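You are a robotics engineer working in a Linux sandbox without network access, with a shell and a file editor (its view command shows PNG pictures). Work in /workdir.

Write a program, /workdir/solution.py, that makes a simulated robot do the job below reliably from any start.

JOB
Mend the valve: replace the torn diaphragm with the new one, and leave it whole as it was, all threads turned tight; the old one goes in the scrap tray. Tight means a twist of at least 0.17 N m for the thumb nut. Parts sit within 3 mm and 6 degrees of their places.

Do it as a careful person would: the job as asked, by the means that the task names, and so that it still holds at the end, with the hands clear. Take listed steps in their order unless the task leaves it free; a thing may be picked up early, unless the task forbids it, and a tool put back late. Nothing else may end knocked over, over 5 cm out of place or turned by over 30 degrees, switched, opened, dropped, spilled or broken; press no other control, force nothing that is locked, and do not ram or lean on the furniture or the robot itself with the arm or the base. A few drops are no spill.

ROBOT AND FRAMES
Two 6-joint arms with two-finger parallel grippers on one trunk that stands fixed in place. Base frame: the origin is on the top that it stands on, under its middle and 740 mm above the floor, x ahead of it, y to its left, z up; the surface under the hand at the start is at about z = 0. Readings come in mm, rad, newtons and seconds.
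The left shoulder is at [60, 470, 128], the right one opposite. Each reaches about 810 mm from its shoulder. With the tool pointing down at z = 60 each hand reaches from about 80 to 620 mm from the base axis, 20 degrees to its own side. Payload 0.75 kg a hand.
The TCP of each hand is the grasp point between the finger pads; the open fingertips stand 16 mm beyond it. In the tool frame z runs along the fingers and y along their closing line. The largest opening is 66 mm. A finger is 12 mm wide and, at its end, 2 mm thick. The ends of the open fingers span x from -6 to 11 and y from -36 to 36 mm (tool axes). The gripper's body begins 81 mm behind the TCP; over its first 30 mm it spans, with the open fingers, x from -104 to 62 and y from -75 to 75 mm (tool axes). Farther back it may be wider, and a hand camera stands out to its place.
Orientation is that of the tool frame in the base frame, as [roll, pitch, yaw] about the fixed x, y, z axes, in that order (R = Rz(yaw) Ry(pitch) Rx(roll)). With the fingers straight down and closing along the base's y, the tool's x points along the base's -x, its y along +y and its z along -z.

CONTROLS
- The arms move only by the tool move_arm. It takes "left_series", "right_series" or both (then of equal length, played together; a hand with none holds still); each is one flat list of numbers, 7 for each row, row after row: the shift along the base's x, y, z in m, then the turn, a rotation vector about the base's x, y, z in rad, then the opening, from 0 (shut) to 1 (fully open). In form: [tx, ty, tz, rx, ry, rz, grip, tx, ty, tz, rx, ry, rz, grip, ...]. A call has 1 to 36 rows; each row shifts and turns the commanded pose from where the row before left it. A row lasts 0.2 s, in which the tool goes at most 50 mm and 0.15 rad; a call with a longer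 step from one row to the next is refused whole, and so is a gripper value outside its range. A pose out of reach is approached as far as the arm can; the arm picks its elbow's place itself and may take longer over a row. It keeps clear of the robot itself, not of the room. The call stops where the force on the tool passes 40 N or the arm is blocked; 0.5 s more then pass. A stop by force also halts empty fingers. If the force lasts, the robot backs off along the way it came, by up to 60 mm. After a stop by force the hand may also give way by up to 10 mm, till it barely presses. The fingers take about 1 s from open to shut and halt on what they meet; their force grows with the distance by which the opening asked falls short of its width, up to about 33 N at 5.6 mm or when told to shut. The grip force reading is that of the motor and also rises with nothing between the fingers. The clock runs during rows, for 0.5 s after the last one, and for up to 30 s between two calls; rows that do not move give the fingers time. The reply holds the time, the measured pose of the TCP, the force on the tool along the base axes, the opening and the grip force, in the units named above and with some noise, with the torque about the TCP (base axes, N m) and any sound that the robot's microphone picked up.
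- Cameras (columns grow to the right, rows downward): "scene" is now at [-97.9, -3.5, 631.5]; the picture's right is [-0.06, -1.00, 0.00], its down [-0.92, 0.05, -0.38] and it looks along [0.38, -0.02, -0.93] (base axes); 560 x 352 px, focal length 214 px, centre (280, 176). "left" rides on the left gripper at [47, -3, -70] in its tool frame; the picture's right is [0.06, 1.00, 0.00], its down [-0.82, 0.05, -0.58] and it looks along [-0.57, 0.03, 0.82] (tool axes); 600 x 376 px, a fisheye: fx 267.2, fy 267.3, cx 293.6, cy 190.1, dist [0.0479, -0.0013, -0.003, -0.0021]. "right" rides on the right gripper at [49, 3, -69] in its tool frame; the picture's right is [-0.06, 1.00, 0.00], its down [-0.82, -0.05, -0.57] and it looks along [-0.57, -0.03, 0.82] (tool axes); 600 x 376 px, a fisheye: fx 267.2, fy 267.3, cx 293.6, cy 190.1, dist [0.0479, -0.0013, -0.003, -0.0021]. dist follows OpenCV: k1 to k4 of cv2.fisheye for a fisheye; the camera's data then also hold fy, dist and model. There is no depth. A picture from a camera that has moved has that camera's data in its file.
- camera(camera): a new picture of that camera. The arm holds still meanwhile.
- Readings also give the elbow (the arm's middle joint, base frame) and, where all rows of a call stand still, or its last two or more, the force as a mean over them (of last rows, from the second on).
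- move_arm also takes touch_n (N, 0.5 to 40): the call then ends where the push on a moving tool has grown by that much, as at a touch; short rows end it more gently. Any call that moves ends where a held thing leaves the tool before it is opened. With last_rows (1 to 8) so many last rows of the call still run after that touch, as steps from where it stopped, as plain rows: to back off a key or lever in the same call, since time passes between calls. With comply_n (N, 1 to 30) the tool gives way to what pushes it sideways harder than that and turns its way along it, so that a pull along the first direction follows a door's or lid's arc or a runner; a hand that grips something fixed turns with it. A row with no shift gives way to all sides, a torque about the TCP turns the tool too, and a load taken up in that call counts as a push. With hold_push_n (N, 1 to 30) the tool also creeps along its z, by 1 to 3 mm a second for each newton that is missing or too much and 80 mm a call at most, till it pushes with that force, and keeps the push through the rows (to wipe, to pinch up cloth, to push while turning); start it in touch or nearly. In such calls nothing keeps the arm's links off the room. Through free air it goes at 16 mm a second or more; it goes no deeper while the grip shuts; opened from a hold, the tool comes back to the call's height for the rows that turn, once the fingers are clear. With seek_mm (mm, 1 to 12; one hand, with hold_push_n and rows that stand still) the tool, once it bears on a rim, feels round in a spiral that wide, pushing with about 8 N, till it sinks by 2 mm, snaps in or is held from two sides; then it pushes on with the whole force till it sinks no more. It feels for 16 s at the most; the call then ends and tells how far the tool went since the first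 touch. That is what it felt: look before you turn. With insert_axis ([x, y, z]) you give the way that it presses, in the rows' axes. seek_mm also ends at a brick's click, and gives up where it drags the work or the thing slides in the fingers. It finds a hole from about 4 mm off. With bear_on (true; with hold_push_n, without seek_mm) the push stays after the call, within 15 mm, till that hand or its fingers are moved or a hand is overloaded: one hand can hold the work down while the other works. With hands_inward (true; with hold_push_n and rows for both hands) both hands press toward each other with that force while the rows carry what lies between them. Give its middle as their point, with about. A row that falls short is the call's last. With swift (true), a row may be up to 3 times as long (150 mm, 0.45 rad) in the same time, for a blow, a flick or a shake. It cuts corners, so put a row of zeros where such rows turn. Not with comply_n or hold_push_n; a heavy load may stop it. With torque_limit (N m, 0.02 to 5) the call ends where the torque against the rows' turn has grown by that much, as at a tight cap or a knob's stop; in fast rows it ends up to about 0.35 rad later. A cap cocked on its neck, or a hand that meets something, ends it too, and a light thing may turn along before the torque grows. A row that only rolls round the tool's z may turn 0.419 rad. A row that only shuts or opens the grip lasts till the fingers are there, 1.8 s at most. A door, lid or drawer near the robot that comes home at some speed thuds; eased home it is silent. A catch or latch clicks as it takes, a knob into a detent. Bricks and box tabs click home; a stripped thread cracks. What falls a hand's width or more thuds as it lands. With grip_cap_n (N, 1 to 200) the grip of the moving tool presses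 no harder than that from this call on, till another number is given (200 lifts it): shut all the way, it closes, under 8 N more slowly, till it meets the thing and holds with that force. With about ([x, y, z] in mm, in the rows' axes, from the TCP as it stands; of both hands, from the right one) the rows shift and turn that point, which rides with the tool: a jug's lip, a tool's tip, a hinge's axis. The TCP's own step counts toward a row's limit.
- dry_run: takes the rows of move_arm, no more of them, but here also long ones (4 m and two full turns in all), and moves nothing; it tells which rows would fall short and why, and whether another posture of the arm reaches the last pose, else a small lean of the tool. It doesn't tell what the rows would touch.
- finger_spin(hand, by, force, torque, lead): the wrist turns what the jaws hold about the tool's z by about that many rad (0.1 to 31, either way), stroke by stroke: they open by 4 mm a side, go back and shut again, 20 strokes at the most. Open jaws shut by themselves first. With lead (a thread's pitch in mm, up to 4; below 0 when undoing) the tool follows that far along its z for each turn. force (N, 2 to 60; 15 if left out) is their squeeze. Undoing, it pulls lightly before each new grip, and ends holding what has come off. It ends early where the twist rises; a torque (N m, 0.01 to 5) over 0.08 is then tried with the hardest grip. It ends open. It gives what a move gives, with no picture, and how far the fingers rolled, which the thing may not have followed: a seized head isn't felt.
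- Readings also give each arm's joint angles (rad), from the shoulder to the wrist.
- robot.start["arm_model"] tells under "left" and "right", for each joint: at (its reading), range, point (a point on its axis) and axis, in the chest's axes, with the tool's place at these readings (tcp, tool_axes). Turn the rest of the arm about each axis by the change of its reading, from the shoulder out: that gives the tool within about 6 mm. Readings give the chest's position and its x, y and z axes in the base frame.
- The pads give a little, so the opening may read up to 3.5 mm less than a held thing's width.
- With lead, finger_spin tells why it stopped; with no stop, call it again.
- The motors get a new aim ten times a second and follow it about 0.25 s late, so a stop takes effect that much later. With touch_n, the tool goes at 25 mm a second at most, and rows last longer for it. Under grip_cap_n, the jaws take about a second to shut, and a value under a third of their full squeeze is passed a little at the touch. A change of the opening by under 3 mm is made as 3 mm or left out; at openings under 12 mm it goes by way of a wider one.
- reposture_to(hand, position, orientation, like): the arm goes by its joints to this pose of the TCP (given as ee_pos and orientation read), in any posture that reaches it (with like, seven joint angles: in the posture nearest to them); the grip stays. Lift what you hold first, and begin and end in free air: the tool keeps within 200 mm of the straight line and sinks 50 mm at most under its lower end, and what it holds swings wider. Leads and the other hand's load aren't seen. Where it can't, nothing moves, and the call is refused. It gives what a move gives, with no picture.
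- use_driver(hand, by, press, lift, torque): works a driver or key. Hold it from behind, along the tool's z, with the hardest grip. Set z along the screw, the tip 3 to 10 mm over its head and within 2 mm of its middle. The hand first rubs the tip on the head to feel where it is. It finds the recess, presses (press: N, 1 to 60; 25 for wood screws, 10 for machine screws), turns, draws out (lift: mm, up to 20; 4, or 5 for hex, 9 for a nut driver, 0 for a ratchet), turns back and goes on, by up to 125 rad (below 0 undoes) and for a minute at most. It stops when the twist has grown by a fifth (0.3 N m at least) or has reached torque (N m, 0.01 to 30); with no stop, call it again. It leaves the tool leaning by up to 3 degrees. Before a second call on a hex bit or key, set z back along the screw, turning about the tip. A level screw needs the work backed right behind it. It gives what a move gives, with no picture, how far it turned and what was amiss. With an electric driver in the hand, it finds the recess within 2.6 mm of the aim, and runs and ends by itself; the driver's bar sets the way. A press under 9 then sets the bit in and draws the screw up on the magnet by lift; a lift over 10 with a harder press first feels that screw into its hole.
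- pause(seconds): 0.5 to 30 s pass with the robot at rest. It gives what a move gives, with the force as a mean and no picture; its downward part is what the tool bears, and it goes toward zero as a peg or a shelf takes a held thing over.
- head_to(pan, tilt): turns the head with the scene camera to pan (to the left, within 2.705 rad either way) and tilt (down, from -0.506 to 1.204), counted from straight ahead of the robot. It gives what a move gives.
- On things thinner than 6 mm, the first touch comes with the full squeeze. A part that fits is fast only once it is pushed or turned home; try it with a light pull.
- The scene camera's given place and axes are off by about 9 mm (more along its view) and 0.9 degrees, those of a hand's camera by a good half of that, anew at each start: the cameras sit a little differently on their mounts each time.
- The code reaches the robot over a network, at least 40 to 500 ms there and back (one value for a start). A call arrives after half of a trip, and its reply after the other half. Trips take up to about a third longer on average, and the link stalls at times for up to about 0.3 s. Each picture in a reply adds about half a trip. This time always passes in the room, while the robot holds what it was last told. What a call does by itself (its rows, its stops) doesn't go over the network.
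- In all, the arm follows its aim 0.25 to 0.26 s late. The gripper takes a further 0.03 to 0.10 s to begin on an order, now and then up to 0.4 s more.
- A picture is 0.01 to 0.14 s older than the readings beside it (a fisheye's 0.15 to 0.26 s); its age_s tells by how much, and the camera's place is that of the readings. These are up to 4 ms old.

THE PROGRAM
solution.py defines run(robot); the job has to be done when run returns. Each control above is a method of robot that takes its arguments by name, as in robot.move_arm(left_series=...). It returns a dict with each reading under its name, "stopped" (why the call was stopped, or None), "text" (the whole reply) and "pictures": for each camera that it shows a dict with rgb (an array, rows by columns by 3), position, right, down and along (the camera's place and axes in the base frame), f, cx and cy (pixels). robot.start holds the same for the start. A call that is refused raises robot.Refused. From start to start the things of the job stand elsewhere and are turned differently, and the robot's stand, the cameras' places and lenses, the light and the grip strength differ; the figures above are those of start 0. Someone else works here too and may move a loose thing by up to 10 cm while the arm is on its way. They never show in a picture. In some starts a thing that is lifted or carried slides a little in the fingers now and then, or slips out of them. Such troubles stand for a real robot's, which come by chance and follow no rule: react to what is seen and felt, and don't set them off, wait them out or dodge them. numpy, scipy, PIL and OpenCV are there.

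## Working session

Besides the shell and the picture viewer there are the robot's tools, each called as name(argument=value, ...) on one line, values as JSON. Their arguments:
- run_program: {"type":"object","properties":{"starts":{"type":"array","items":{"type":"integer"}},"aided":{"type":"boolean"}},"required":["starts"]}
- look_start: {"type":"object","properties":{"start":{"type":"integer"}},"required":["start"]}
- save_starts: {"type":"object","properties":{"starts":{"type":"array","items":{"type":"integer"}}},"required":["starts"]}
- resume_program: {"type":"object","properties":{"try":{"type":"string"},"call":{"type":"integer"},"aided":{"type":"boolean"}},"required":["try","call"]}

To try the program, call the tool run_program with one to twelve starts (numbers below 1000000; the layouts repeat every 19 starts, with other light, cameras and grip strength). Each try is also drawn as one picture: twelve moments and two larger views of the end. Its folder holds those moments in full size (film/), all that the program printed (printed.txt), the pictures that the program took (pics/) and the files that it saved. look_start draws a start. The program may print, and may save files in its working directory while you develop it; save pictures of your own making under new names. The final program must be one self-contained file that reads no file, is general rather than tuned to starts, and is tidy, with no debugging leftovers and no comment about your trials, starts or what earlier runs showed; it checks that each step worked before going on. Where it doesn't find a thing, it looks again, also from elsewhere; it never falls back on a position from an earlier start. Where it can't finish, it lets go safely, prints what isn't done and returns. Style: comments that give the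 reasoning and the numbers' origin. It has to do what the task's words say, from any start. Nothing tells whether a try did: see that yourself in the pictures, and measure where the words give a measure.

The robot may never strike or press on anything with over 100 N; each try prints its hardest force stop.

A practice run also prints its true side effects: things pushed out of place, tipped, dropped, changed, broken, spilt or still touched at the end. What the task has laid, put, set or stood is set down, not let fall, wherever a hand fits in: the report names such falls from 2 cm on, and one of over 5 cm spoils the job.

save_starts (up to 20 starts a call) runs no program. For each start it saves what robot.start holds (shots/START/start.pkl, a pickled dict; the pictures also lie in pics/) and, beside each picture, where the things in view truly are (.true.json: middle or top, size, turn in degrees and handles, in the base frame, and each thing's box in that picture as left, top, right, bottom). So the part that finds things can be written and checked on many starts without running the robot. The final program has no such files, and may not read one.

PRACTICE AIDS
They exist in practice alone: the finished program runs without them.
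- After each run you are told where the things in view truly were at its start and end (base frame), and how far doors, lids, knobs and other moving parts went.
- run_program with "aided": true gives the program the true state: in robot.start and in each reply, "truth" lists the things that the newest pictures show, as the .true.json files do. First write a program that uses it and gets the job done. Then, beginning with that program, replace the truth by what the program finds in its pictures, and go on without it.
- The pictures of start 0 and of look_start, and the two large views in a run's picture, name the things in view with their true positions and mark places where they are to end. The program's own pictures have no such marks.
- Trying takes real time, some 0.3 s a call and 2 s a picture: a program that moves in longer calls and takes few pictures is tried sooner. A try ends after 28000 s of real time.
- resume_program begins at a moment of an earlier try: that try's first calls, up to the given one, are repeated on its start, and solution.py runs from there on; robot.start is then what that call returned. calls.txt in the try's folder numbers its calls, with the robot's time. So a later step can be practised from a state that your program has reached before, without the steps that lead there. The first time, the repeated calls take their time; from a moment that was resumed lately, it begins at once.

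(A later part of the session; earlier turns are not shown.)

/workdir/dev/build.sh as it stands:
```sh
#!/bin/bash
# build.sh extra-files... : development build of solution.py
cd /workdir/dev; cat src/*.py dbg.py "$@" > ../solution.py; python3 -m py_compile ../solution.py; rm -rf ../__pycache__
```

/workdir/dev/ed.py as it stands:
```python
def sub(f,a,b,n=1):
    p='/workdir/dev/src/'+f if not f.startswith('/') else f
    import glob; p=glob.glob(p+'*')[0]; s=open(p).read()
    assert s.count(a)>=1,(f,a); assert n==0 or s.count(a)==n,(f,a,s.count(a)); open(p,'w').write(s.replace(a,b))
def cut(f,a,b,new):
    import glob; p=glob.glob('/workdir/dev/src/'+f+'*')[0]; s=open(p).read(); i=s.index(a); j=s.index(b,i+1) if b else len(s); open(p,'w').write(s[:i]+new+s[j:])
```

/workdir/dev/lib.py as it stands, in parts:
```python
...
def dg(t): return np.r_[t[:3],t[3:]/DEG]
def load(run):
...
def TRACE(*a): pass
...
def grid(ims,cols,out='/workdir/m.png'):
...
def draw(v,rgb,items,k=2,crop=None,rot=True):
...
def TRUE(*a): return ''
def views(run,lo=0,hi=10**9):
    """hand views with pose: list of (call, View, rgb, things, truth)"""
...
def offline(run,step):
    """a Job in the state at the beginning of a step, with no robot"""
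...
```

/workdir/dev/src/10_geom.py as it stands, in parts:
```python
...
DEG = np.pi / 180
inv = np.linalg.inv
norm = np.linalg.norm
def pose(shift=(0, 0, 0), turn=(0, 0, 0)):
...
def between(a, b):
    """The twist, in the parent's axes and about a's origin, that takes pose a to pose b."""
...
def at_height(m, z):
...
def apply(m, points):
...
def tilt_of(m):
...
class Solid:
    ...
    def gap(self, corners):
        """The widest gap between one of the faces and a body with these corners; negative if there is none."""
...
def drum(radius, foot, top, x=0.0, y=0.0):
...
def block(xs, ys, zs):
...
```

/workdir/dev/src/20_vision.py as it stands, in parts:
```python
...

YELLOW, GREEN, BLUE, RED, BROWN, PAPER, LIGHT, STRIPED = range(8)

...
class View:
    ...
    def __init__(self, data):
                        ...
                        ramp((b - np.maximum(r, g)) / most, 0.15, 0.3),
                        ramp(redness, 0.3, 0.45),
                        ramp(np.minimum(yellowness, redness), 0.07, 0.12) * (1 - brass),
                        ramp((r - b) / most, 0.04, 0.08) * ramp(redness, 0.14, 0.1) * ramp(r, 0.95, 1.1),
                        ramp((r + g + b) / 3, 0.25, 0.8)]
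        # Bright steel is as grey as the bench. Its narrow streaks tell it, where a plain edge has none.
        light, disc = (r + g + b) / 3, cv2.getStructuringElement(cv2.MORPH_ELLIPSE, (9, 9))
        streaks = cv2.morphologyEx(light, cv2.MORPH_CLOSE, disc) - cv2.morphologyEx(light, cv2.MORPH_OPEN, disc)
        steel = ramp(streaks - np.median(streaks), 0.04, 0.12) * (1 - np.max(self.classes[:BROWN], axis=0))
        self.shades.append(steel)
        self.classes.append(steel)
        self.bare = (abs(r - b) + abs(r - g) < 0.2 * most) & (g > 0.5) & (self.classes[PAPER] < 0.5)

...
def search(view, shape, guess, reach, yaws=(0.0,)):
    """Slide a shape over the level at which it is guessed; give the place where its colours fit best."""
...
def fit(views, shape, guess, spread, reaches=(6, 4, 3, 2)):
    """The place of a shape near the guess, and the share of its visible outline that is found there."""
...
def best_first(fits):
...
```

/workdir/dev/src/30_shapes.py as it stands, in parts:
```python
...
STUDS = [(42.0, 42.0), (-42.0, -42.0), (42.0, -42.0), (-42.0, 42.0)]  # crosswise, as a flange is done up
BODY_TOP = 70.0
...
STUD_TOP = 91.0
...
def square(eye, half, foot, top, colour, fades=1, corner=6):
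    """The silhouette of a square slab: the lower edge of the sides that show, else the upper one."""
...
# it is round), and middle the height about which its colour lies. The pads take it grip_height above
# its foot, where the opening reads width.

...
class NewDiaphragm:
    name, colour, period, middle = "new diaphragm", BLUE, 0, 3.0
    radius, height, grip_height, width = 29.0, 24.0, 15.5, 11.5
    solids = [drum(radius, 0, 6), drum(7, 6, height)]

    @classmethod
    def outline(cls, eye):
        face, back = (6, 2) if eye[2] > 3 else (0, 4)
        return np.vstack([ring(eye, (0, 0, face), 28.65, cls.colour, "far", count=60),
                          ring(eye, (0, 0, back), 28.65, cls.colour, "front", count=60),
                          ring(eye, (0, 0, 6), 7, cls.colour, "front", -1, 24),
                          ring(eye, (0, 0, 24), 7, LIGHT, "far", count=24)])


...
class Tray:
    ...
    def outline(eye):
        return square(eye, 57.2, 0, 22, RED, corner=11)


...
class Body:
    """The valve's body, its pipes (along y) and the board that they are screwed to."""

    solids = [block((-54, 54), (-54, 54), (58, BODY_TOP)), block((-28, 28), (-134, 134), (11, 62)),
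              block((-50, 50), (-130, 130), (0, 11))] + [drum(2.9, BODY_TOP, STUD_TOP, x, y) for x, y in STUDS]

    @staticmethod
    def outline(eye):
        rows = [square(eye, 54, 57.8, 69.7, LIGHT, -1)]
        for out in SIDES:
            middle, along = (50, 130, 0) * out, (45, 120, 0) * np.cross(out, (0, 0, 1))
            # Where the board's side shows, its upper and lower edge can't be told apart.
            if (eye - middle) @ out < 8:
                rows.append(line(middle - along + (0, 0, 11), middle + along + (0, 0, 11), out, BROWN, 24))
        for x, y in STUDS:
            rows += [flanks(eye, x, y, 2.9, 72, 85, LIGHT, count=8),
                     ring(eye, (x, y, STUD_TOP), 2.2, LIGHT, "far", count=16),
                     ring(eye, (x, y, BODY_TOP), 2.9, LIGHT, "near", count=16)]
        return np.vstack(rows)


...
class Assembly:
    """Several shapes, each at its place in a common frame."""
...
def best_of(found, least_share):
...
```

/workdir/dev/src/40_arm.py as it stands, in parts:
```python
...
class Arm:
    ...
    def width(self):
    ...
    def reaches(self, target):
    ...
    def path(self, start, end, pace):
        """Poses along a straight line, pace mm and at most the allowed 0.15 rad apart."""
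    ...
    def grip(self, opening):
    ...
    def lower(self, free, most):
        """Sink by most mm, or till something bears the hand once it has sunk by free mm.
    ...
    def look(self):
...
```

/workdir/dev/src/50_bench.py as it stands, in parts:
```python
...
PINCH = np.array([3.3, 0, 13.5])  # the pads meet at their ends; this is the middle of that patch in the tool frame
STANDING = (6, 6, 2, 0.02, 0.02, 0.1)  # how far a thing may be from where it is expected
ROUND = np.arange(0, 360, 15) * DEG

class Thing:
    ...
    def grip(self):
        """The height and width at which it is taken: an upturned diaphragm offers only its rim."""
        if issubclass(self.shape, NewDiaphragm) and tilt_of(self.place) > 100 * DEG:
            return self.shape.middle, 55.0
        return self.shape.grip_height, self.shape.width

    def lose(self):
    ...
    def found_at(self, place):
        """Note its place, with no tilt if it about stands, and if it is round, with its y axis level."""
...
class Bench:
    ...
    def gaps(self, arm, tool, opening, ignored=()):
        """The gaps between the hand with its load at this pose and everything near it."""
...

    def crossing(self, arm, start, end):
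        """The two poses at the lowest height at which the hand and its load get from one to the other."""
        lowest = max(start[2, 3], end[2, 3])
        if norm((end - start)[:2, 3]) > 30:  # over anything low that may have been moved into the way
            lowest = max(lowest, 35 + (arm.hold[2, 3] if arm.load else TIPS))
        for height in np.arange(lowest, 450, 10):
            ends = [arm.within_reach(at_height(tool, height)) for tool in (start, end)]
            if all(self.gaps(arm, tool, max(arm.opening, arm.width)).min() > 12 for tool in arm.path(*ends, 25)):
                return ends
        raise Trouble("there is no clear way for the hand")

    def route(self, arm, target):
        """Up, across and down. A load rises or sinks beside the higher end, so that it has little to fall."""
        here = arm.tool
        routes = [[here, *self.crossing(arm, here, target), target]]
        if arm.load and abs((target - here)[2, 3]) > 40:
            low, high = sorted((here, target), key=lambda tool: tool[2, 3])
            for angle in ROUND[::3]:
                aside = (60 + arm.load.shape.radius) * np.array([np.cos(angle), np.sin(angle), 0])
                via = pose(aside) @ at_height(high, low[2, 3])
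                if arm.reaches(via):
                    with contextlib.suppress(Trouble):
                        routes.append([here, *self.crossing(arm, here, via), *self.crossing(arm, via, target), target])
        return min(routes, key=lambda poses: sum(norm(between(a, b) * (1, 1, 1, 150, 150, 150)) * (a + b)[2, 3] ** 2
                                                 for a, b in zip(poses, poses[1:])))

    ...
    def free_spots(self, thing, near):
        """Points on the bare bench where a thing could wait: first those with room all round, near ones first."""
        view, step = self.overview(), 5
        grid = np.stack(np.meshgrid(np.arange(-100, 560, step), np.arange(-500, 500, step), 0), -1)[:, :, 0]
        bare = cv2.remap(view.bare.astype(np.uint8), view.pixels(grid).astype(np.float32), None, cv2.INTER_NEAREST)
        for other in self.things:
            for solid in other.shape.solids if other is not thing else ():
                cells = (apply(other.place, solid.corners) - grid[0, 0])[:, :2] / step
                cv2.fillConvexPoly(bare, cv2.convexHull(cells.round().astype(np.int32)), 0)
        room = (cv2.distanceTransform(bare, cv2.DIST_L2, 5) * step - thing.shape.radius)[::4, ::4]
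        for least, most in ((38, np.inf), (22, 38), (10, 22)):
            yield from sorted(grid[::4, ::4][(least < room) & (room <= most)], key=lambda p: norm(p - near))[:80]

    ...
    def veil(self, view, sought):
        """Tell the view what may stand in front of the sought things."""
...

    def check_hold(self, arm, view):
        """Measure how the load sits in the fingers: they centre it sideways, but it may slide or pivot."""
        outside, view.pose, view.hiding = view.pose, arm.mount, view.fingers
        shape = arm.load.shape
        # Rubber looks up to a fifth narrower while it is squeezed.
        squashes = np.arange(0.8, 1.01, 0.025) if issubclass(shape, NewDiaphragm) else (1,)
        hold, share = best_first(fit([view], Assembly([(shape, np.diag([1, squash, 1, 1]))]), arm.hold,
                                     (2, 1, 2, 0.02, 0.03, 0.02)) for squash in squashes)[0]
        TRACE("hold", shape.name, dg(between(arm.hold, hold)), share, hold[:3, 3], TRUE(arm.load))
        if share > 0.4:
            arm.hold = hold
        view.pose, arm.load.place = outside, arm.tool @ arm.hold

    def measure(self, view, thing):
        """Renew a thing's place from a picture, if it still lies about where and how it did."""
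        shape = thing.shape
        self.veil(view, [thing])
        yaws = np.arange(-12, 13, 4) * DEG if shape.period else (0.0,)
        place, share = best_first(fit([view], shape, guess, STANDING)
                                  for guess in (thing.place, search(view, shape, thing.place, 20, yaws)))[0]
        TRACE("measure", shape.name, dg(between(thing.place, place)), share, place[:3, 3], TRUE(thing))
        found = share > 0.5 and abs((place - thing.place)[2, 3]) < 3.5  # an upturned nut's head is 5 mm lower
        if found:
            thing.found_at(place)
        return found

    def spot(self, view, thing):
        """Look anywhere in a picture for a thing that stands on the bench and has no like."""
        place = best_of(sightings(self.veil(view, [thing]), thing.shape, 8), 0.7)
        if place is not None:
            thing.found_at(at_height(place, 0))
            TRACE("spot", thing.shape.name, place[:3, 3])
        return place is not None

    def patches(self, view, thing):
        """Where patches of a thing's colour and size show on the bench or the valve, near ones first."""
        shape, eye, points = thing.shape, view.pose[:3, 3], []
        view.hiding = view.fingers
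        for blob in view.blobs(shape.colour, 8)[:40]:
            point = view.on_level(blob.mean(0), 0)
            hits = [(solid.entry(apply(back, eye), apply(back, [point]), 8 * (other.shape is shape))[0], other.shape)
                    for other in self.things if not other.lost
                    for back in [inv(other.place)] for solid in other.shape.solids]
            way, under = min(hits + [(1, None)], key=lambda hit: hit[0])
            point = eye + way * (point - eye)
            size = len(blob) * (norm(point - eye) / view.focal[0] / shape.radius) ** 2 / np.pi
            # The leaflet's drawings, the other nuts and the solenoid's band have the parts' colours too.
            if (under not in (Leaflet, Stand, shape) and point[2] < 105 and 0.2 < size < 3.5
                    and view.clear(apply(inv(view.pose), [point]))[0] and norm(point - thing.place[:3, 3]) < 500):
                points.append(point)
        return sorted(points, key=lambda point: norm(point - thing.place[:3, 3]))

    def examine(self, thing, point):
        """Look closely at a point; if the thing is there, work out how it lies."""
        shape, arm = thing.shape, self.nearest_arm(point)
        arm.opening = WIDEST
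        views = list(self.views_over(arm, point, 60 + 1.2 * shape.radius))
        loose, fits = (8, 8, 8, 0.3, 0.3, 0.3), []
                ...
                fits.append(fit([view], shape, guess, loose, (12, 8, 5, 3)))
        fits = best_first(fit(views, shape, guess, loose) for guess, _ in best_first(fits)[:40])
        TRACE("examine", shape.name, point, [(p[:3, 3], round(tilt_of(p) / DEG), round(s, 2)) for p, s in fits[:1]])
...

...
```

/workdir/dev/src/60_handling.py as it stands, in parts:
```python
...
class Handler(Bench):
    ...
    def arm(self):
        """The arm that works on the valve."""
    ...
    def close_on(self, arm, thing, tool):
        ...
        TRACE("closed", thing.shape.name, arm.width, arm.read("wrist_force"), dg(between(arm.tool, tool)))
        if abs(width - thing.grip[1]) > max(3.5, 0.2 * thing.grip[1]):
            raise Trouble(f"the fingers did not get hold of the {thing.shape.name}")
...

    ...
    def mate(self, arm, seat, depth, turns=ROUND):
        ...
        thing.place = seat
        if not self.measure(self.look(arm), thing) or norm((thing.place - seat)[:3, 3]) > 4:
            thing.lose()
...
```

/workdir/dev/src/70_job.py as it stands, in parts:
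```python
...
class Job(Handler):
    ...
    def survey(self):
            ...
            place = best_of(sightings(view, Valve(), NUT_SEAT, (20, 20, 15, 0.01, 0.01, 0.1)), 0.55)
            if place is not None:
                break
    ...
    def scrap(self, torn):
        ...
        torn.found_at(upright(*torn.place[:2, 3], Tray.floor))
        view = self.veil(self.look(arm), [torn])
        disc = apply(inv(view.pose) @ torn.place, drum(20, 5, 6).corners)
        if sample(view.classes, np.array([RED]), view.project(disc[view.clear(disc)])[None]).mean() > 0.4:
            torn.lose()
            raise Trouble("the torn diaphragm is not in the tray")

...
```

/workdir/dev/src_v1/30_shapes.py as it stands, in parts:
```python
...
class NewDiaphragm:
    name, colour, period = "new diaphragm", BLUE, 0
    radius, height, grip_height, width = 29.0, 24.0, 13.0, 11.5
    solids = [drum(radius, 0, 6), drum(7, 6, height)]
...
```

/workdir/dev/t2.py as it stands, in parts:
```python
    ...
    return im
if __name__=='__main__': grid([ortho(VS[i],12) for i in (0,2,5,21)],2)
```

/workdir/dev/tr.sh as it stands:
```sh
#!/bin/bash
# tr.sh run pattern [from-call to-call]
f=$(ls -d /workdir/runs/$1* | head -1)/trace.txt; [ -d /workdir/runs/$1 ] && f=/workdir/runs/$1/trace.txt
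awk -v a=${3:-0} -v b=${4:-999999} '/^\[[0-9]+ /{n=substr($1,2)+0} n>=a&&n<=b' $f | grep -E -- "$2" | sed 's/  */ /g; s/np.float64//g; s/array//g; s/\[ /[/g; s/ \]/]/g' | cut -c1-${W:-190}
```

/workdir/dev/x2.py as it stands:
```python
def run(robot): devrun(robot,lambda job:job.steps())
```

```bash
cd /workdir/dev && W=170 ./tr.sh 022_start3 'TROUBLE|examine|is \[|reply|hold|closed|carrier|measure|MOUTH|SEAT' 1169 1260; W=170 ./tr.sh 022_start3 'travel' 1175 1182;  W=170 ./tr.sh 022_start5 'TROUBLE|examine|is \[|measure' 998 1040
```

```text
[1169 1706s] carrier right 0.0 663.757
[1174 1719s] measure thumb nut [0.02 0.18 0.1 -0.03 0.25 0.] 1.0 [-18.95 -305.14 0.14] TRUE [-25 -295 8] yaw 16.0 tilt 0 mine [-24.8 -295.9 7.5]
[1176 1722s] closed thumb nut 23.5 [-0.1 -0.6 1.3] [-1.08 -0.85 0.47 0.01 0.28 -0.3]
[1178 1725s] hold thumb nut [0.02 -0.16 -0.18 -0.36 -0.26 -0.] 0.717 [3.44 -0.2 22.93] TRUE [-23 -298 42] yaw 16.0 tilt 1 mine [-22. -299.1 41.5]
[1179 1728s] reply move_arm {'stopped': 'stopped in row 5 (right hand): the held thing left the tool; the commanded pose is now the measured one', 'heard': 'thud'}
[1179 1728s] TROUBLE the thumb nut slipped out of the fingers
[1195 1751s] examine thumb nut [-14.01 -302.42 0.] [(([-15.26, -304.78, -2.71]), 1, (0.98))]
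[1195 1751s] is [0. 0. 1.] TRUE [-23 -296 8] yaw 30.0 tilt 0 mine [-21.1 -295.4 4.8]
[1195 1751s] carrier right 0.0 931.682
[1200 1762s] measure thumb nut [-1.11 -0.79 0.94 -0.24 0.06 -0.] 0.981 [-16.37 -305.56 -1.77] TRUE [-23 -296 8] yaw 30.0 tilt 0 mine [-21.1 -295.4 4.8]
[1203 1767s] closed thumb nut 22.4 [-0.6 -0.4 1.9] [-0.38 0.07 0.09 0.14 0.11 0.2]
[1205 1769s] hold thumb nut [0.21 -0.3 -0.17 -0.22 -0.03 0.] 0.69 [3.63 -0.32 23.32] TRUE [-22 -297 42] yaw 29.0 tilt 1 mine [-20.8 -296.8 40.2]
[1211 1788s] hold thumb nut [0.17 0.24 -0.72 0.02 -0.73 0.] 0.884 [3.8 -0.08 22.6] TRUE [60 -117 117] yaw 73.0 tilt 1 mine [59.9 -117.8 117.3]
[1221 1800s] MOUTH thumb nut [-0.07 -0.33 0.7 -1.12 0.06 -0.08] TRUE [48 -108 92] yaw 73.0 tilt 1 mine [47.7 -108.4 92.2]
[1225 1804s] SEAT [0.04 0.11 0.11 -1.28 0.04 -0.08] [1.4 -3. 14.4] TRUE [48 -108 91] yaw 73.0 tilt 0 mine [47.8 -107.9 91.6]
[1228 1807s] measure thumb nut [0. 0.09 -0.11 -0.08 -0.1 -0.] 1.0 [53.63 -117.51 83.89] TRUE [48 -108 92] yaw 73.0 tilt 0 mine [47.8 -108.2 91.5]
[1178 1725s] travel right [68.01 -129.22 133.88] -39.7 heights [108, 108, 134, 134, 134]
[1181 1732s] travel right [-44.96 -354.86 200.] 60.264 heights [200, 200, 200]
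[1002 1549s] measure thumb nut [0.37 -3.17 0.48 -0.01 0.12 0.] 0.273 [60.55 201.68 0.48] TRUE [43 208 10] yaw -112.0 tilt 47 mine [42.5 211.1 7.5]
[1002 1549s] TROUBLE the thumb nut is not where it was
[1015 1568s] examine thumb nut [57.76 198.56 0.] [(([60.15, 207.62, 6.6]), 49, (0.68))]
[1015 1568s] is [0.11 -0.74 0.66] TRUE [43 208 10] yaw -112.0 tilt 47 mine [43.3 208.3 11.6]
[1020 1582s] measure thumb nut [0.26 0.53 -1.31 0.13 -0.01 -0.71] 0.94 [60.41 208.15 5.29] TRUE [43 208 10] yaw -112.0 tilt 47 mine [43.3 208.3 11.6]
```

```bash
cd /workdir/dev && python3 - <<'EOF'
from ed import *
# colours
sub('20','YELLOW, GREEN, BLUE, RED, BROWN, PAPER, LIGHT, STRIPED = range(8)','YELLOW, GREEN, BLUE, RED, WOOD, PAPER, LIGHT, STRIPED, BROWN = range(9)')
sub('20','np.max(self.classes[:BROWN], axis=0))','np.max(self.classes[:WOOD], axis=0))')
sub('20','''        self.shades.append(steel)
        self.classes.append(steel)
''','''        # Old rubber has the hue of wood, and has to stand out against the red tray as well.
        self.shades += [steel, 4 * np.clip(np.minimum(yellowness, redness), 0, 0.2)]
        self.classes += [steel, self.classes[WOOD]]
''')
sub('30','(0, 0, 11), out, BROWN, 24)','(0, 0, 11), out, WOOD, 24)')
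sub('30','square(eye, 57.2, 0, 22, RED, corner=11)','square(eye, 59.8, 0, 22, RED, corner=12)')
sub('30','29.0, 24.0, 15.5, 11.5','29.0, 24.0, 13.0, 11.5')
EOF
cat > t11.py <<'EOF'
from lib import *
for run,calls in (('022_start0',[577,582,588,590,603,610,612]),('022_start2',[642,649]),('022_start4',[667]),('022_start1',[677,692])):
    job=offline(run,7); arm=job.arms[0]; ims=[]
    for n,v,rgb,th,tr in views(run,min(calls),max(calls)):
        if n not in calls: continue
        tool=v.pose@inv(v.mount); place=[p for s,p in th if s=='TornDiaphragm'][0]; hold=inv(tool)@place
        v.pose=v.mount
        res=[(sq,)+fit([v],Assembly([(TornDiaphragm,np.diag([1,sq,1,1]))]),hold,(2,1,2,.02,.03,.02)) for sq in np.arange(.8,1.01,.025)]
        sq,h,s=max(res,key=lambda r:r[2]); t=[t for t in tr if 'torn' in t['name']][0]
        print(run,n,round(sq,2),round(s,2),h[:3,3],'z',apply(tool@h,(0,0,12))[2].round(1),t['centre'][2])
        if run=='022_start0': ims.append(draw(v,rgb,[(Assembly([(TornDiaphragm,np.diag([1,sq,1,1]))]),h)],1.5,(150,130,450,376)))
    if ims: grid(ims,4)
EOF
python3 t11.py
```

```text
022_start0 577 0.85 0.9 [-1.39 -0.37 27.91] z 104.9 105.0
022_start0 582 0.85 0.93 [-2.07 -0.24 28.73] z 53.7 54.0
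022_start0 588 0.82 0.93 [-4.09  0.09 33.45] z 134.6 135.0
022_start0 590 0.85 0.93 [-4.48  0.01 34.16] z 133.7 135.0
022_start0 603 0.82 0.9 [-3.63  0.15 36.63] z 49.2 48.0
022_start0 610 0.82 0.94 [-3.77  0.08 36.8 ] z 124.3 124.0
022_start0 612 0.85 0.79 [-4.47  0.06 38.37] z 121.6 123.0
022_start2 642 0.85 0.88 [-3.53 -0.2  26.26] z 108.6 109.0
022_start2 649 0.9 0.84 [-5.73 -0.35 33.72] z 48.1 58.0
022_start4 667 0.88 0.84 [-3.4   0.35 33.5 ] z 48.8 55.0
022_start1 677 0.85 0.62 [ 3.99  0.07 30.16] z 109.4 110.0
022_start1 692 0.82 0.92 [ 3.94 -0.17 29.89] z 53.3 53.0
```

View /workdir/m.png

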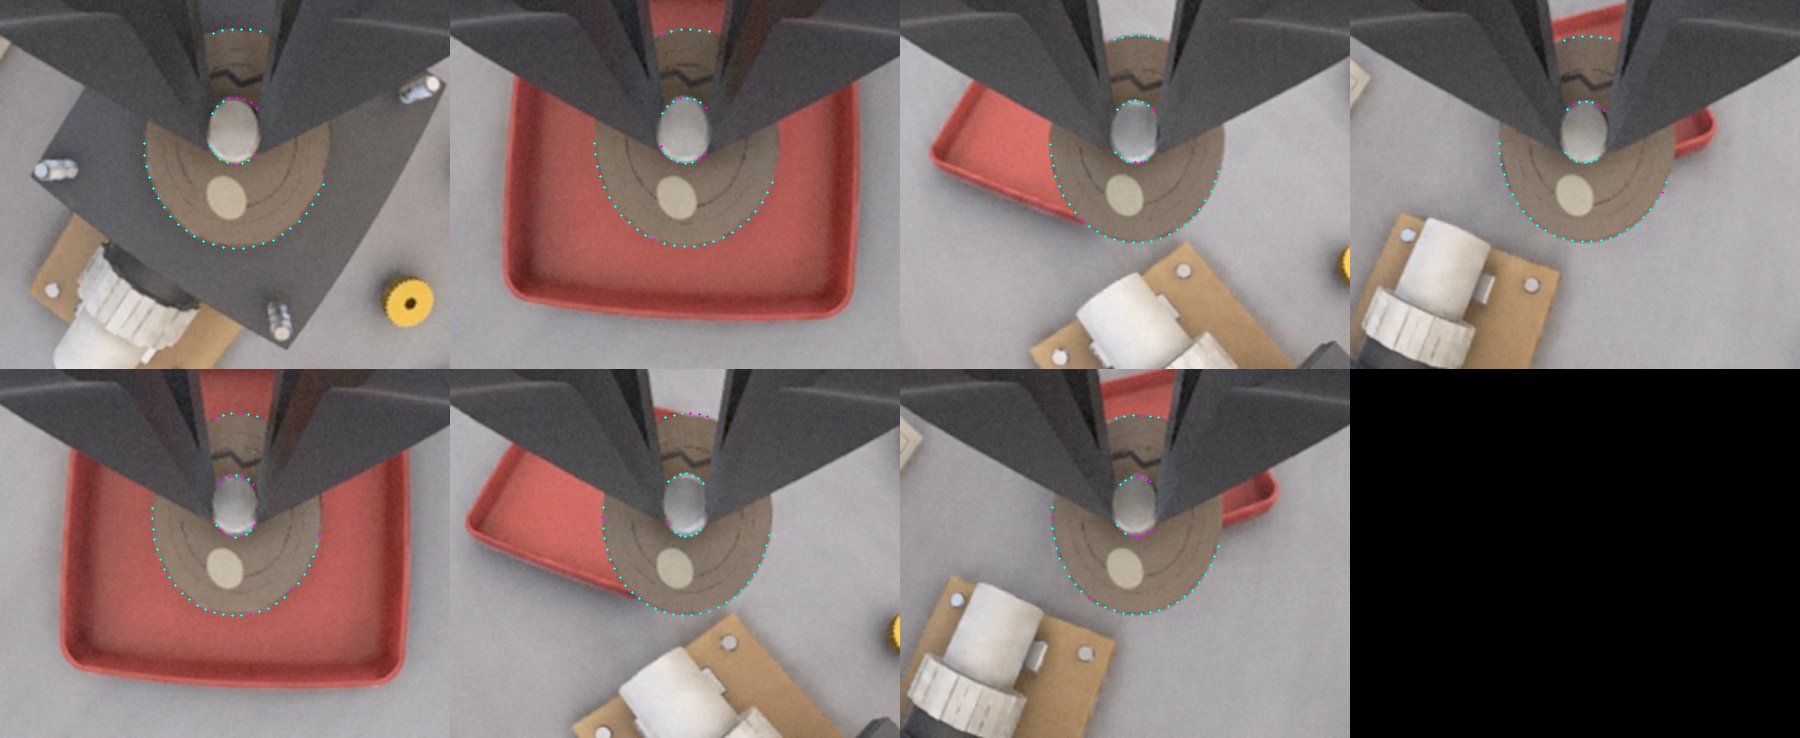

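```bash
cd /workdir/dev && cat > t11.py <<'EOF'
from lib import *
for k in range(6):
  run=f'022_start{k}'; c=0
  for n,v,rgb,th,tr in views(run,560,800):
    if not 8<v.width<13: continue
    tool=v.pose@inv(v.mount); s,place=min([(s,p) for s,p in th if 'Diaph' in s],key=lambda x:norm((x[1]-tool)[:3,3])); hold=inv(tool)@place; S=globals()[s]
    t=[t for t in tr if S.name in t['name']]
    if S is TornDiaphragm: c+=1
    if not t or c>2 and S is TornDiaphragm: continue
    v.pose=v.mount; o=[]
    for add in (1,1.4,1.8):
        h=hold
        for _ in range(2): h,sh=fit([v],Assembly([(S,np.diag([1,(v.width+add)/14,1,1]))]),h,(2,1,2,.02,.03,.02))
        o.append(f"{sh:.2f} {apply(tool@h,(0,0,12))[2]-t[0]['centre'][2]:+.1f}")
    print(k,n,s[:3],v.width,o)
EOF
python3 t11.py
```

```text
0 577 Tor 10.3 ['0.69 +0.9', '0.90 +0.4', '0.90 -0.3']
0 582 Tor 10.3 ['0.81 +0.7', '0.89 +0.4', '0.89 -0.6']
1 677 Tor 10.4 ['0.63 +0.1', '0.60 -0.5', '0.56 -1.8']
1 684 Tor 10.4 ['0.81 -0.3', '0.85 -0.8', '0.71 -2.2']
2 642 Tor 10.3 ['0.71 +0.5', '0.92 +0.3', '0.81 -0.9']
2 649 Tor 10.3 ['0.71 -1.8', '0.84 -2.4', '0.83 -4.0']
2 675 New 10.3 ['0.84 +0.7', '0.91 -1.4', '0.83 -2.5']
2 679 New 10.3 ['0.66 -0.3', '0.91 -0.3', '0.78 -1.5']
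3 694 Tor 10.4 ['0.76 +1.3', '0.91 +0.5', '0.80 -0.7']
3 701 Tor 10.4 ['0.82 -0.6', '0.87 -1.1', '0.78 -2.0']
3 730 New 10.4 ['0.76 -0.4', '0.98 -0.2', '0.91 -0.9']
3 736 New 10.4 ['0.70 -0.0', '0.93 -0.0', '0.84 -1.1']
4 660 Tor 10.4 ['0.75 +0.6', '0.86 -0.1', '0.81 -6.2']
4 667 Tor 10.4 ['0.69 +0.5', '0.82 -0.4', '0.85 -6.3']
4 692 New 10.4 ['0.72 +0.4', '0.96 -0.3', '0.89 -1.1']
4 698 New 10.4 ['0.74 +0.5', '0.92 -0.0', '0.79 -1.1']
5 644 Tor 10.5 ['0.71 +3.4', '0.63 +1.9', '0.53 +0.3']
5 651 Tor 10.5 ['0.75 +3.5', '0.84 +1.5', '0.78 +1.0']
5 674 New 10.5 ['0.83 +1.0', '0.88 -1.3', '0.69 -2.7']
5 678 New 10.5 ['0.85 +1.9', '0.96 -0.3', '0.76 -1.4']
```

```bash
cd /workdir/dev && python3 - <<'EOF'
from ed import *
cut('50','    def check_hold(','    def spot(','''    def check_hold(self, arm, view):
        """Measure how the load sits in the fingers: they centre it sideways, but it may slide or pivot."""
        outside, view.pose, view.hiding = view.pose, arm.mount, view.fingers
        shape, spread = arm.load.shape, (3, 1, 3, 0.02, 0.04, 0.02)
        if issubclass(shape, NewDiaphragm):  # all of it looks as squashed as the part between the pads
            shape = Assembly([(shape, np.diag([1, min((arm.width + PAD_GIVE) / arm.load.grip[1], 1), 1, 1]))])
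        hold, share = fit([view], shape, arm.hold, spread)
        if share < 0.6:
            guesses = [pose(PINCH + (x, 0, z), (0, pivot, 0)) @ pose(-PINCH) @ arm.hold
                       for x in (-5, 0, 5) for z in (-5, 0, 5, 10) for pivot in np.arange(-0.6, 0.7, 0.2)]
            hold, share = best_first([(hold, share + 0.25)] + [fit([view], shape, guess, spread) for guess in guesses])[0]
        TRACE("hold", arm.load.shape.name, dg(between(arm.hold, hold)), share, hold[:3, 3], TRUE(arm.load))
        if share >= 0.6:
            arm.hold = hold
        view.pose, arm.load.place = outside, arm.tool @ arm.hold

    def measure(self, view, thing):
        """Renew a thing's place from a picture, if it still lies about where and how it did."""
        shape = thing.shape
        self.veil(view, [thing])
        yaws = np.arange(-12, 13, 4) * DEG if shape.period else (0.0,)
        spread = (6, 6, 0.5 if shape is Spring else 2, 0.02, 0.02, 0.1)  # a coil's size tells its distance badly
        place, share = best_first(fit([view], shape, guess, spread)
                                  for guess in (thing.place, search(view, shape, thing.place, 20, yaws)))[0]
        TRACE("measure", shape.name, dg(between(thing.place, place)), share, place[:3, 3], TRUE(thing))
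        # An upturned nut looks the same from above, but its head is 5 mm lower.
        found = share > 0.5 and abs((place - thing.place)[2, 3]) < (3.5 if shape is Nut else 8)
        if found:
            thing.found_at(place)
        return found

''')
sub('50','''STANDING = (6, 6, 2, 0.02, 0.02, 0.1)  # how far a thing may be from where it is expected
''','''PAD_GIVE = 1.35  # the opening reads this much less than what is held
''')
sub('50','return self.shape.middle, 55.0','return self.shape.middle, 57.3')
sub('30','29.0, 24.0, 13.0, 11.5','29.0, 24.0, 13.0, 14.0')
sub('30','# its foot, where the opening reads width.','# its foot, where it has this width.')
sub('60','if abs(width - thing.grip[1]) > max(3.5, 0.2 * thing.grip[1]):','if not 0.65 * thing.grip[1] < width < thing.grip[1] + 3:  # rubber gives by a quarter')
sub('60','norm((thing.place - seat)[:3, 3]) > 4:','norm((thing.place - seat)[:2, 3]) > 4:')
sub('50','''            if all(self.gaps(arm, tool, max(arm.opening, arm.width)).min() > 12 for tool in arm.path(*ends, 25)):
''','''            if self.is_clear(arm, *ends):
''')
sub('50','''    def crossing(self''','''    def is_clear(self, arm, start, end):
        return all(self.gaps(arm, tool, max(arm.opening, arm.width)).min() > 12 for tool in arm.path(start, end, 20))

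    def crossing(self''')
sub('50','''                if arm.reaches(via):''','''                if arm.reaches(at_height(via, high[2, 3])) and self.is_clear(arm, via, at_height(via, high[2, 3])):''')
sub('50','np.arange(-100, 560, step), np.arange(-500, 500, step), 0)','np.arange(-180, 640, step), np.arange(-600, 600, step), 0)')
sub('50','''        for other in self.things:
            for solid in other.shape.solids if''','''        bare[[0, -1]], bare[:, [0, -1]] = 0, 0
        for other in self.things:
            for solid in other.shape.solids if''')
cut('50','        fits = best_first(fit(views, shape, guess, loose)','        if place is not None:','''        # The arm's pose is good to 2 mm only, so in the end each picture judges the fit by itself.
        fits = best_first((place, np.mean([fit([view], shape, place, (2, 2, 2, 0.02, 0.02, 0.02))[1] for view in views]))
                          for place, _ in (fit(views, shape, guess, loose) for guess, _ in best_first(fits)[:40]))
        TRACE("examine", shape.name, point, [(p[:3, 3], round(tilt_of(p) / DEG), round(s, 2)) for p, s in fits[:1]])
        place = best_of(fits, 0.6)
''')
EOF
cat > t12.py <<'EOF'
from lib import *
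import lib,time
def replay(run,step,call,name,point):
    job=offline(run,step); V=views(run,0,call)[-3:]
    for t,(s,p) in zip(job.things,V[-1][3]): t.place=p
    thing=min([t for t in job.things if t.shape.__name__==name],key=lambda t:norm(t.place[:3,3]-point)); thing.lose()
    job.views_over=lambda *a:[v[1] for v in V]
    lib.TRACE=lambda *a:print(run,call,*a[1:]) if a[0]=='examine' else None
    job.examine(thing,np.array(point,float))
if __name__=='__main__':
  for a in [('022_start0',7,632,'TornDiaphragm',(179,-68,0)),('022_start0',7,643,'TornDiaphragm',(227,11,16)),('022_start0',7,673,'TornDiaphragm',(221,93,11)),('022_start0',7,699,'TornDiaphragm',(201,54,61)),
    ('022_start2',9,713,'Spring',(215,233,62)),('022_start4',9,763,'Spring',(195,126,70)),('022_start3',13,1195,'Nut',(-14,-302,0)),('022_start5',13,1015,'Nut',(58,199,0))]: replay(*a)
EOF
time python3 t12.py
```

```text
022_start0 632 torn diaphragm [179. -68.   0.] [(array([171.  , -70.61,  21.33]), 139, np.float64(0.98))]
022_start0 643 torn diaphragm [227.  11.  16.] [(array([215.25,   9.81,  27.52]), 111, np.float64(0.55))]
022_start0 673 torn diaphragm [221.  93.  11.] [(array([178.64,  97.56, 108.35]), 71, np.float64(0.32))]
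022_start0 699 torn diaphragm [201.  54.  61.] [(array([197.55,  82.31,  40.78]), 81, np.float64(0.47))]
022_start2 713 spring [215. 233.  62.] [(array([204.18, 235.27,  69.5 ]), 136, np.float64(0.7))]
022_start4 763 spring [195. 126.  70.] [(array([198.74, 146.14,  95.16]), 177, np.float64(0.97))]
022_start3 1195 thumb nut [ -14. -302.    0.] [(array([ -15.26, -304.78,   -2.71]), 1, np.float64(0.99))]
022_start5 1015 thumb nut [ 58. 199.   0.] [(array([ 60.15, 207.62,   6.6 ]), 49, np.float64(0.72))]
real	0m43.242s
user	0m41.500s
sys	0m1.862s
```

```bash
cd /workdir/dev && python3 - <<'EOF'
from ed import *
cut('50',"        # The arm's pose is good to 2 mm only",'        TRACE("examine"','''        places = [fit(views, shape, guess, loose)[0] for guess, _ in best_first(fits)[:40]]
        # The arm's pose is good to 2 mm only, so in the end each picture judges the fit by itself.
        fits = best_first((place, np.mean([fit([view], shape, place, (2, 2, 2, 0.02, 0.02, 0.02))[1] for view in views]))
                          for place in places if not self.on_pipe(apply(place, (0, 0, shape.height / 2))))
''')
sub('50','''    def patches(self''','''    def on_pipe(self, point):
        """Nothing can lie on the round pipes, and their ribbed unions look like the spring."""
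        return Body.pipes.gap(apply(inv(self.body.place), [point])) < 5

    def patches(self''')
sub('50','return sorted(points, key=lambda point: norm(point - thing.place[:3, 3]))','return sorted(points, key=lambda point: (self.on_pipe(point), norm(point - thing.place[:3, 3])))')
sub('30','''    solids = [block((-54, 54), (-54, 54), (58, BODY_TOP)), block((-28, 28), (-134, 134), (11, 62)),
              block((-50, 50), (-130, 130), (0, 11))] + [drum(2.9, BODY_TOP, STUD_TOP, x, y) for x, y in STUDS]
''','''    pipes = block((-28, 28), (-134, 134), (11, 62))
    solids = [block((-54, 54), (-54, 54), (58, BODY_TOP)), pipes, block((-50, 50), (-130, 130), (0, 11)),
              *(drum(2.9, BODY_TOP, STUD_TOP, x, y) for x, y in STUDS)]
''')
cut('70','''        view = self.veil(self.look(arm), [torn])''','''            torn.lose()''','''        if not self.measure(self.look(arm), torn) or abs(inv(self.tray.place) @ torn.place)[:2, 3].max() > 28:
''')
EOF
./build.sh x2.py
```

```text
(no output)
```

run_program(starts=[0,1,2,4,5,6,7,8], aided=true)

```text
start 0: the program ran to its end; ended at 2269 s after 1607 calls; force stops 0; side effects: none; picture: runs/023_start0/film.png
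truly, at the start (base frame, mm): new diaphragm middle [143.0, 216.0, 12.0], turned 10.0 degrees; valve bonnet middle [260.0, 100.0, 106.0], turned -90.0 degrees; thumb nut middle [218.0, 142.0, 85.0], turned -90.0 degrees; thumb nut middle [302.0, 142.0, 85.0], turned -90.0 degrees; thumb nut middle [218.0, 58.0, 85.0], turned -90.0 degrees; thumb nut middle [302.0, 58.0, 85.0], turned -90.0 degrees; scrap tray top [227.0, -143.0, 4.0], turned -54.0 degrees; leaflet middle [495.0, 97.0, 133.0], turned -92.0 degrees
truly, at the end (base frame, mm): valve bonnet middle [261.0, 100.0, 106.0], turned -90.0 degrees; thumb nut middle [218.0, 142.0, 86.0], turned 69.0 degrees; thumb nut middle [302.0, 142.0, 86.0], turned -164.0 degrees; thumb nut middle [218.0, 58.0, 85.0], turned 39.0 degrees; thumb nut middle [302.0, 58.0, 86.0], turned -61.0 degrees; torn diaphragm middle [227.0, -145.0, 16.0], turned 94.0 degrees; scrap tray top [227.0, -145.0, 4.0], turned -54.0 degrees
Trying again: the bonnet is not where it was.
Trying again: the thumb nut slipped out of the fingers.
Trying again: the thumb nut slipped out of the fingers.
Trying again: the thumb nut does not come to stand upright.
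Trying again: the thumb nut slipped out of the fingers.
ALL DONE

start 1: the program ran to its end; ended at 2410 s after 1642 calls; force stops 0; side effects: none; picture: runs/023_start1/film.png
truly, at the start (base frame, mm): new diaphragm middle [101.0, -89.0, 12.0], turned 87.0 degrees; valve bonnet middle [210.0, 50.0, 106.0], turned -90.0 degrees; thumb nut middle [168.0, 92.0, 85.0], turned -90.0 degrees; thumb nut middle [252.0, 92.0, 85.0], turned -90.0 degrees; thumb nut middle [168.0, 8.0, 85.0], turned -90.0 degrees; thumb nut middle [252.0, 8.0, 85.0], turned -90.0 degrees; scrap tray top [151.0, -244.0, 4.0], turned 60.0 degrees; leaflet middle [458.0, 190.0, 133.0], turned -77.0 degrees; scrap tray middle [151.0, -244.0, 11.0], turned 60.0 degrees
truly, at the end (base frame, mm): valve bonnet middle [210.0, 49.0, 106.0], turned -90.0 degrees; thumb nut middle [168.0, 92.0, 86.0], turned 9.0 degrees; thumb nut middle [252.0, 92.0, 86.0], turned -35.0 degrees; thumb nut middle [168.0, 8.0, 86.0], turned -2.0 degrees; thumb nut middle [252.0, 8.0, 86.0], turned 145.0 degrees; torn diaphragm middle [149.0, -246.0, 16.0], turned -105.0 degrees; scrap tray top [151.0, -244.0, 4.0], turned 60.0 degrees; scrap tray middle [151.0, -244.0, 11.0], turned 60.0 degrees; leaflet middle [458.0, 190.0, 133.0], turned -77.0 degrees
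ALL DONE

start 2: the program ran to its end; ended at 2093 s after 1388 calls; force stops 0; side effects: none; picture: runs/023_start2/film.png
truly, at the start (base frame, mm): new diaphragm middle [33.0, 138.0, 12.0], turned 1.0 degrees; valve bonnet middle [210.0, 150.0, 106.0], turned -90.0 degrees; thumb nut middle [168.0, 192.0, 85.0], turned -90.0 degrees; thumb nut middle [252.0, 192.0, 85.0], turned -90.0 degrees; thumb nut middle [168.0, 108.0, 85.0], turned -90.0 degrees; thumb nut middle [252.0, 108.0, 85.0], turned -90.0 degrees; scrap tray top [180.0, -180.0, 4.0], turned -90.0 degrees; leaflet middle [452.0, 220.0, 133.0], turned -87.0 degrees; scrap tray middle [180.0, -180.0, 11.0], turned -90.0 degrees
truly, at the end (base frame, mm): valve bonnet middle [211.0, 149.0, 106.0], turned -90.0 degrees; thumb nut middle [168.0, 192.0, 86.0], turned 55.0 degrees; thumb nut middle [252.0, 192.0, 86.0], turned 55.0 degrees; thumb nut middle [168.0, 108.0, 86.0], turned 56.0 degrees; thumb nut middle [252.0, 108.0, 86.0], turned -39.0 degrees; torn diaphragm middle [177.0, -176.0, 16.0], turned 56.0 degrees; scrap tray top [180.0, -177.0, 4.0], turned -90.0 degrees; leaflet middle [452.0, 220.0, 133.0], turned -87.0 degrees
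Trying again: the hand could not bring the new diaphragm to its place as it held it.
ALL DONE

start 4: the program ran to its end; ended at 2096 s after 1289 calls; force stops 0; side effects: none; picture: runs/023_start4/film.png
truly, at the start (base frame, mm): new diaphragm middle [257.0, -30.0, 12.0], turned -120.0 degrees; valve bonnet middle [210.0, 150.0, 106.0], turned -90.0 degrees; thumb nut middle [168.0, 192.0, 85.0], turned -90.0 degrees; thumb nut middle [252.0, 192.0, 85.0], turned -90.0 degrees; thumb nut middle [168.0, 108.0, 85.0], turned -90.0 degrees; thumb nut middle [252.0, 108.0, 85.0], turned -90.0 degrees; scrap tray top [180.0, -180.0, 4.0], turned -90.0 degrees; leaflet middle [408.0, 258.0, 133.0], turned -96.0 degrees; scrap tray middle [180.0, -180.0, 11.0], turned -90.0 degrees
truly, at the end (base frame, mm): valve bonnet middle [211.0, 149.0, 106.0], turned -90.0 degrees; thumb nut middle [168.0, 192.0, 86.0], turned 54.0 degrees; thumb nut middle [252.0, 192.0, 86.0], turned -5.0 degrees; thumb nut middle [168.0, 108.0, 86.0], turned 15.0 degrees; thumb nut middle [252.0, 108.0, 86.0], turned -36.0 degrees; torn diaphragm middle [179.0, -184.0, 16.0], turned 120.0 degrees; scrap tray top [180.0, -180.0, 4.0], turned -90.0 degrees; leaflet middle [408.0, 258.0, 133.0], turned -96.0 degrees; scrap tray middle [180.0, -180.0, 11.0], turned -90.0 degrees
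ALL DONE

start 5: the program ran to its end; ended at 1799 s after 1165 calls; force stops 0; side effects: none; picture: runs/023_start5/film.png
truly, at the start (base frame, mm): new diaphragm middle [262.0, -8.0, 12.0], turned 106.0 degrees; valve bonnet middle [160.0, 100.0, 106.0], turned -90.0 degrees; thumb nut middle [118.0, 142.0, 85.0], turned -90.0 degrees; thumb nut middle [202.0, 142.0, 85.0], turned -90.0 degrees; thumb nut middle [118.0, 58.0, 85.0], turned -90.0 degrees; thumb nut middle [202.0, 58.0, 85.0], turned -90.0 degrees; scrap tray top [130.0, -230.0, 4.0], turned -90.0 degrees; leaflet middle [448.0, 100.0, 133.0], turned -88.0 degrees; scrap tray middle [130.0, -230.0, 11.0], turned -90.0 degrees
truly, at the end (base frame, mm): valve bonnet middle [159.0, 100.0, 106.0], turned -90.0 degrees; thumb nut middle [3.0, 228.0, 8.0], turned -22.0 degrees; thumb nut middle [264.0, 195.0, 12.0], turned 39.0 degrees; thumb nut middle [62.0, 251.0, 8.0], turned -66.0 degrees; thumb nut middle [217.0, 290.0, 8.0], turned 39.0 degrees; torn diaphragm middle [129.0, -235.0, 16.0], turned 45.0 degrees; scrap tray top [130.0, -230.0, 4.0], turned -90.0 degrees; scrap tray middle [130.0, -230.0, 11.0], turned -90.0 degrees
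Trying again: the thumb nut did not stay in its place.
Trying again: the thumb nut is nowhere to be seen.
Trying again: the thumb nut is nowhere to be seen.
Trying again: the thumb nut is nowhere to be seen.
Trying again: the thumb nut is nowhere to be seen.
Trying again: the thumb nut is nowhere to be seen.
FAILED in step 11 Trouble('the thumb nut is nowhere to be seen')

start 6: the program ran to its end; ended at 1439 s after 885 calls; force stops 0; side effects: none; picture: runs/023_start6/film.png
truly, at the start (base frame, mm): new diaphragm middle [114.0, 117.0, 12.0], turned -58.0 degrees; valve bonnet middle [310.0, 150.0, 106.0], turned -90.0 degrees; thumb nut middle [268.0, 192.0, 85.0], turned -90.0 degrees; thumb nut middle [352.0, 192.0, 85.0], turned -90.0 degrees; thumb nut middle [268.0, 108.0, 85.0], turned -90.0 degrees; thumb nut middle [352.0, 108.0, 85.0], turned -90.0 degrees; scrap tray top [324.0, -69.0, 4.0], turned -133.0 degrees; leaflet middle [547.0, 110.0, 133.0], turned -92.0 degrees
truly, at the end (base frame, mm): valve bonnet middle [310.0, 150.0, 106.0], turned -91.0 degrees; thumb nut middle [208.0, 307.0, 8.0], turned 66.0 degrees; thumb nut middle [139.0, 200.0, 8.0], turned -60.0 degrees; thumb nut middle [190.0, 168.0, 8.0], turned 7.0 degrees; thumb nut middle [189.0, 88.0, 8.0], turned -165.0 degrees; torn diaphragm middle [322.0, -69.0, 16.0], turned 91.0 degrees; scrap tray top [324.0, -69.0, 4.0], turned -133.0 degrees
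Trying again: the spring slipped out of the fingers.
Trying again: the thumb nut slipped out of the fingers.
Trying again: neither hand can get at the thumb nut.
Trying again: neither hand can get at the thumb nut.
Trying again: neither hand can get at the thumb nut.
Trying again: neither hand can get at the thumb nut.
Trying again: neither hand can get at the thumb nut.
FAILED in step 11 Trouble('neither hand can get at the thumb nut')

start 7: the program ran to its end; ended at 937 s after 663 calls; force stops 0; side effects: none; picture: runs/023_start7/film.png
truly, at the start (base frame, mm): new diaphragm middle [246.0, 37.0, 12.0], turned 97.0 degrees; valve bonnet middle [160.0, 100.0, 106.0], turned -90.0 degrees; thumb nut middle [118.0, 142.0, 85.0], turned -90.0 degrees; thumb nut middle [202.0, 142.0, 85.0], turned -90.0 degrees; thumb nut middle [118.0, 58.0, 85.0], turned -90.0 degrees; thumb nut middle [202.0, 58.0, 85.0], turned -90.0 degrees; scrap tray top [130.0, -230.0, 4.0], turned -90.0 degrees; leaflet middle [409.0, 218.0, 133.0], turned -88.0 degrees; scrap tray middle [130.0, -230.0, 11.0], turned -90.0 degrees
truly, at the end (base frame, mm): new diaphragm middle [246.0, 37.0, 12.0], turned 97.0 degrees; valve bonnet middle [160.0, 100.0, 106.0], turned -90.0 degrees; thumb nut middle [118.0, 142.0, 85.0], turned -90.0 degrees; thumb nut middle [47.0, 171.0, 8.0], turned -157.0 degrees; thumb nut middle [27.0, 110.0, 8.0], turned 129.0 degrees; thumb nut middle [191.0, 70.0, 90.0], turned -135.0 degrees; scrap tray top [130.0, -230.0, 4.0], turned -90.0 degrees; leaflet middle [409.0, 218.0, 133.0], turned -88.0 degrees; scrap tray middle [130.0, -230.0, 11.0], turned -90.0 degrees
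Trying again: the fingers came off a nut.
Trying again: the fingers came off a nut.
Trying again: the fingers came off a nut.
Trying again: the fingers came off a nut.
Trying again: a nut is not on its stud.
Trying again: the thumb nut is nowhere to be seen.
Trying again: the thumb nut is nowhere to be seen.
FAILED in step 3 Trouble('the thumb nut is nowhere to be seen')

start 8: the program ran to its end; ended at 2424 s after 1389 calls; force stops 0; side effects: none; picture: runs/023_start8/film.png
truly, at the start (base frame, mm): new diaphragm middle [147.0, -33.0, 12.0], turned -53.0 degrees; valve bonnet middle [210.0, 150.0, 106.0], turned -90.0 degrees; thumb nut middle [168.0, 192.0, 85.0], turned -90.0 degrees; thumb nut middle [252.0, 192.0, 85.0], turned -90.0 degrees; thumb nut middle [168.0, 108.0, 85.0], turned -90.0 degrees; thumb nut middle [252.0, 108.0, 85.0], turned -90.0 degrees; scrap tray top [180.0, -180.0, 4.0], turned -90.0 degrees; leaflet middle [478.0, 152.0, 133.0], turned -96.0 degrees; scrap tray middle [180.0, -180.0, 11.0], turned -90.0 degrees
truly, at the end (base frame, mm): valve bonnet middle [210.0, 150.0, 106.0], turned -90.0 degrees; thumb nut middle [168.0, 192.0, 86.0], turned 66.0 degrees; thumb nut middle [252.0, 192.0, 86.0], turned 53.0 degrees; thumb nut middle [168.0, 108.0, 86.0], turned -167.0 degrees; thumb nut middle [252.0, 108.0, 86.0], turned 55.0 degrees; torn diaphragm middle [181.0, -185.0, 16.0], turned 120.0 degrees; scrap tray top [180.0, -181.0, 4.0], turned -90.0 degrees; leaflet middle [478.0, 152.0, 133.0], turned -96.0 degrees; scrap tray middle [180.0, -181.0, 11.0], turned -90.0 degrees
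ALL DONE
```

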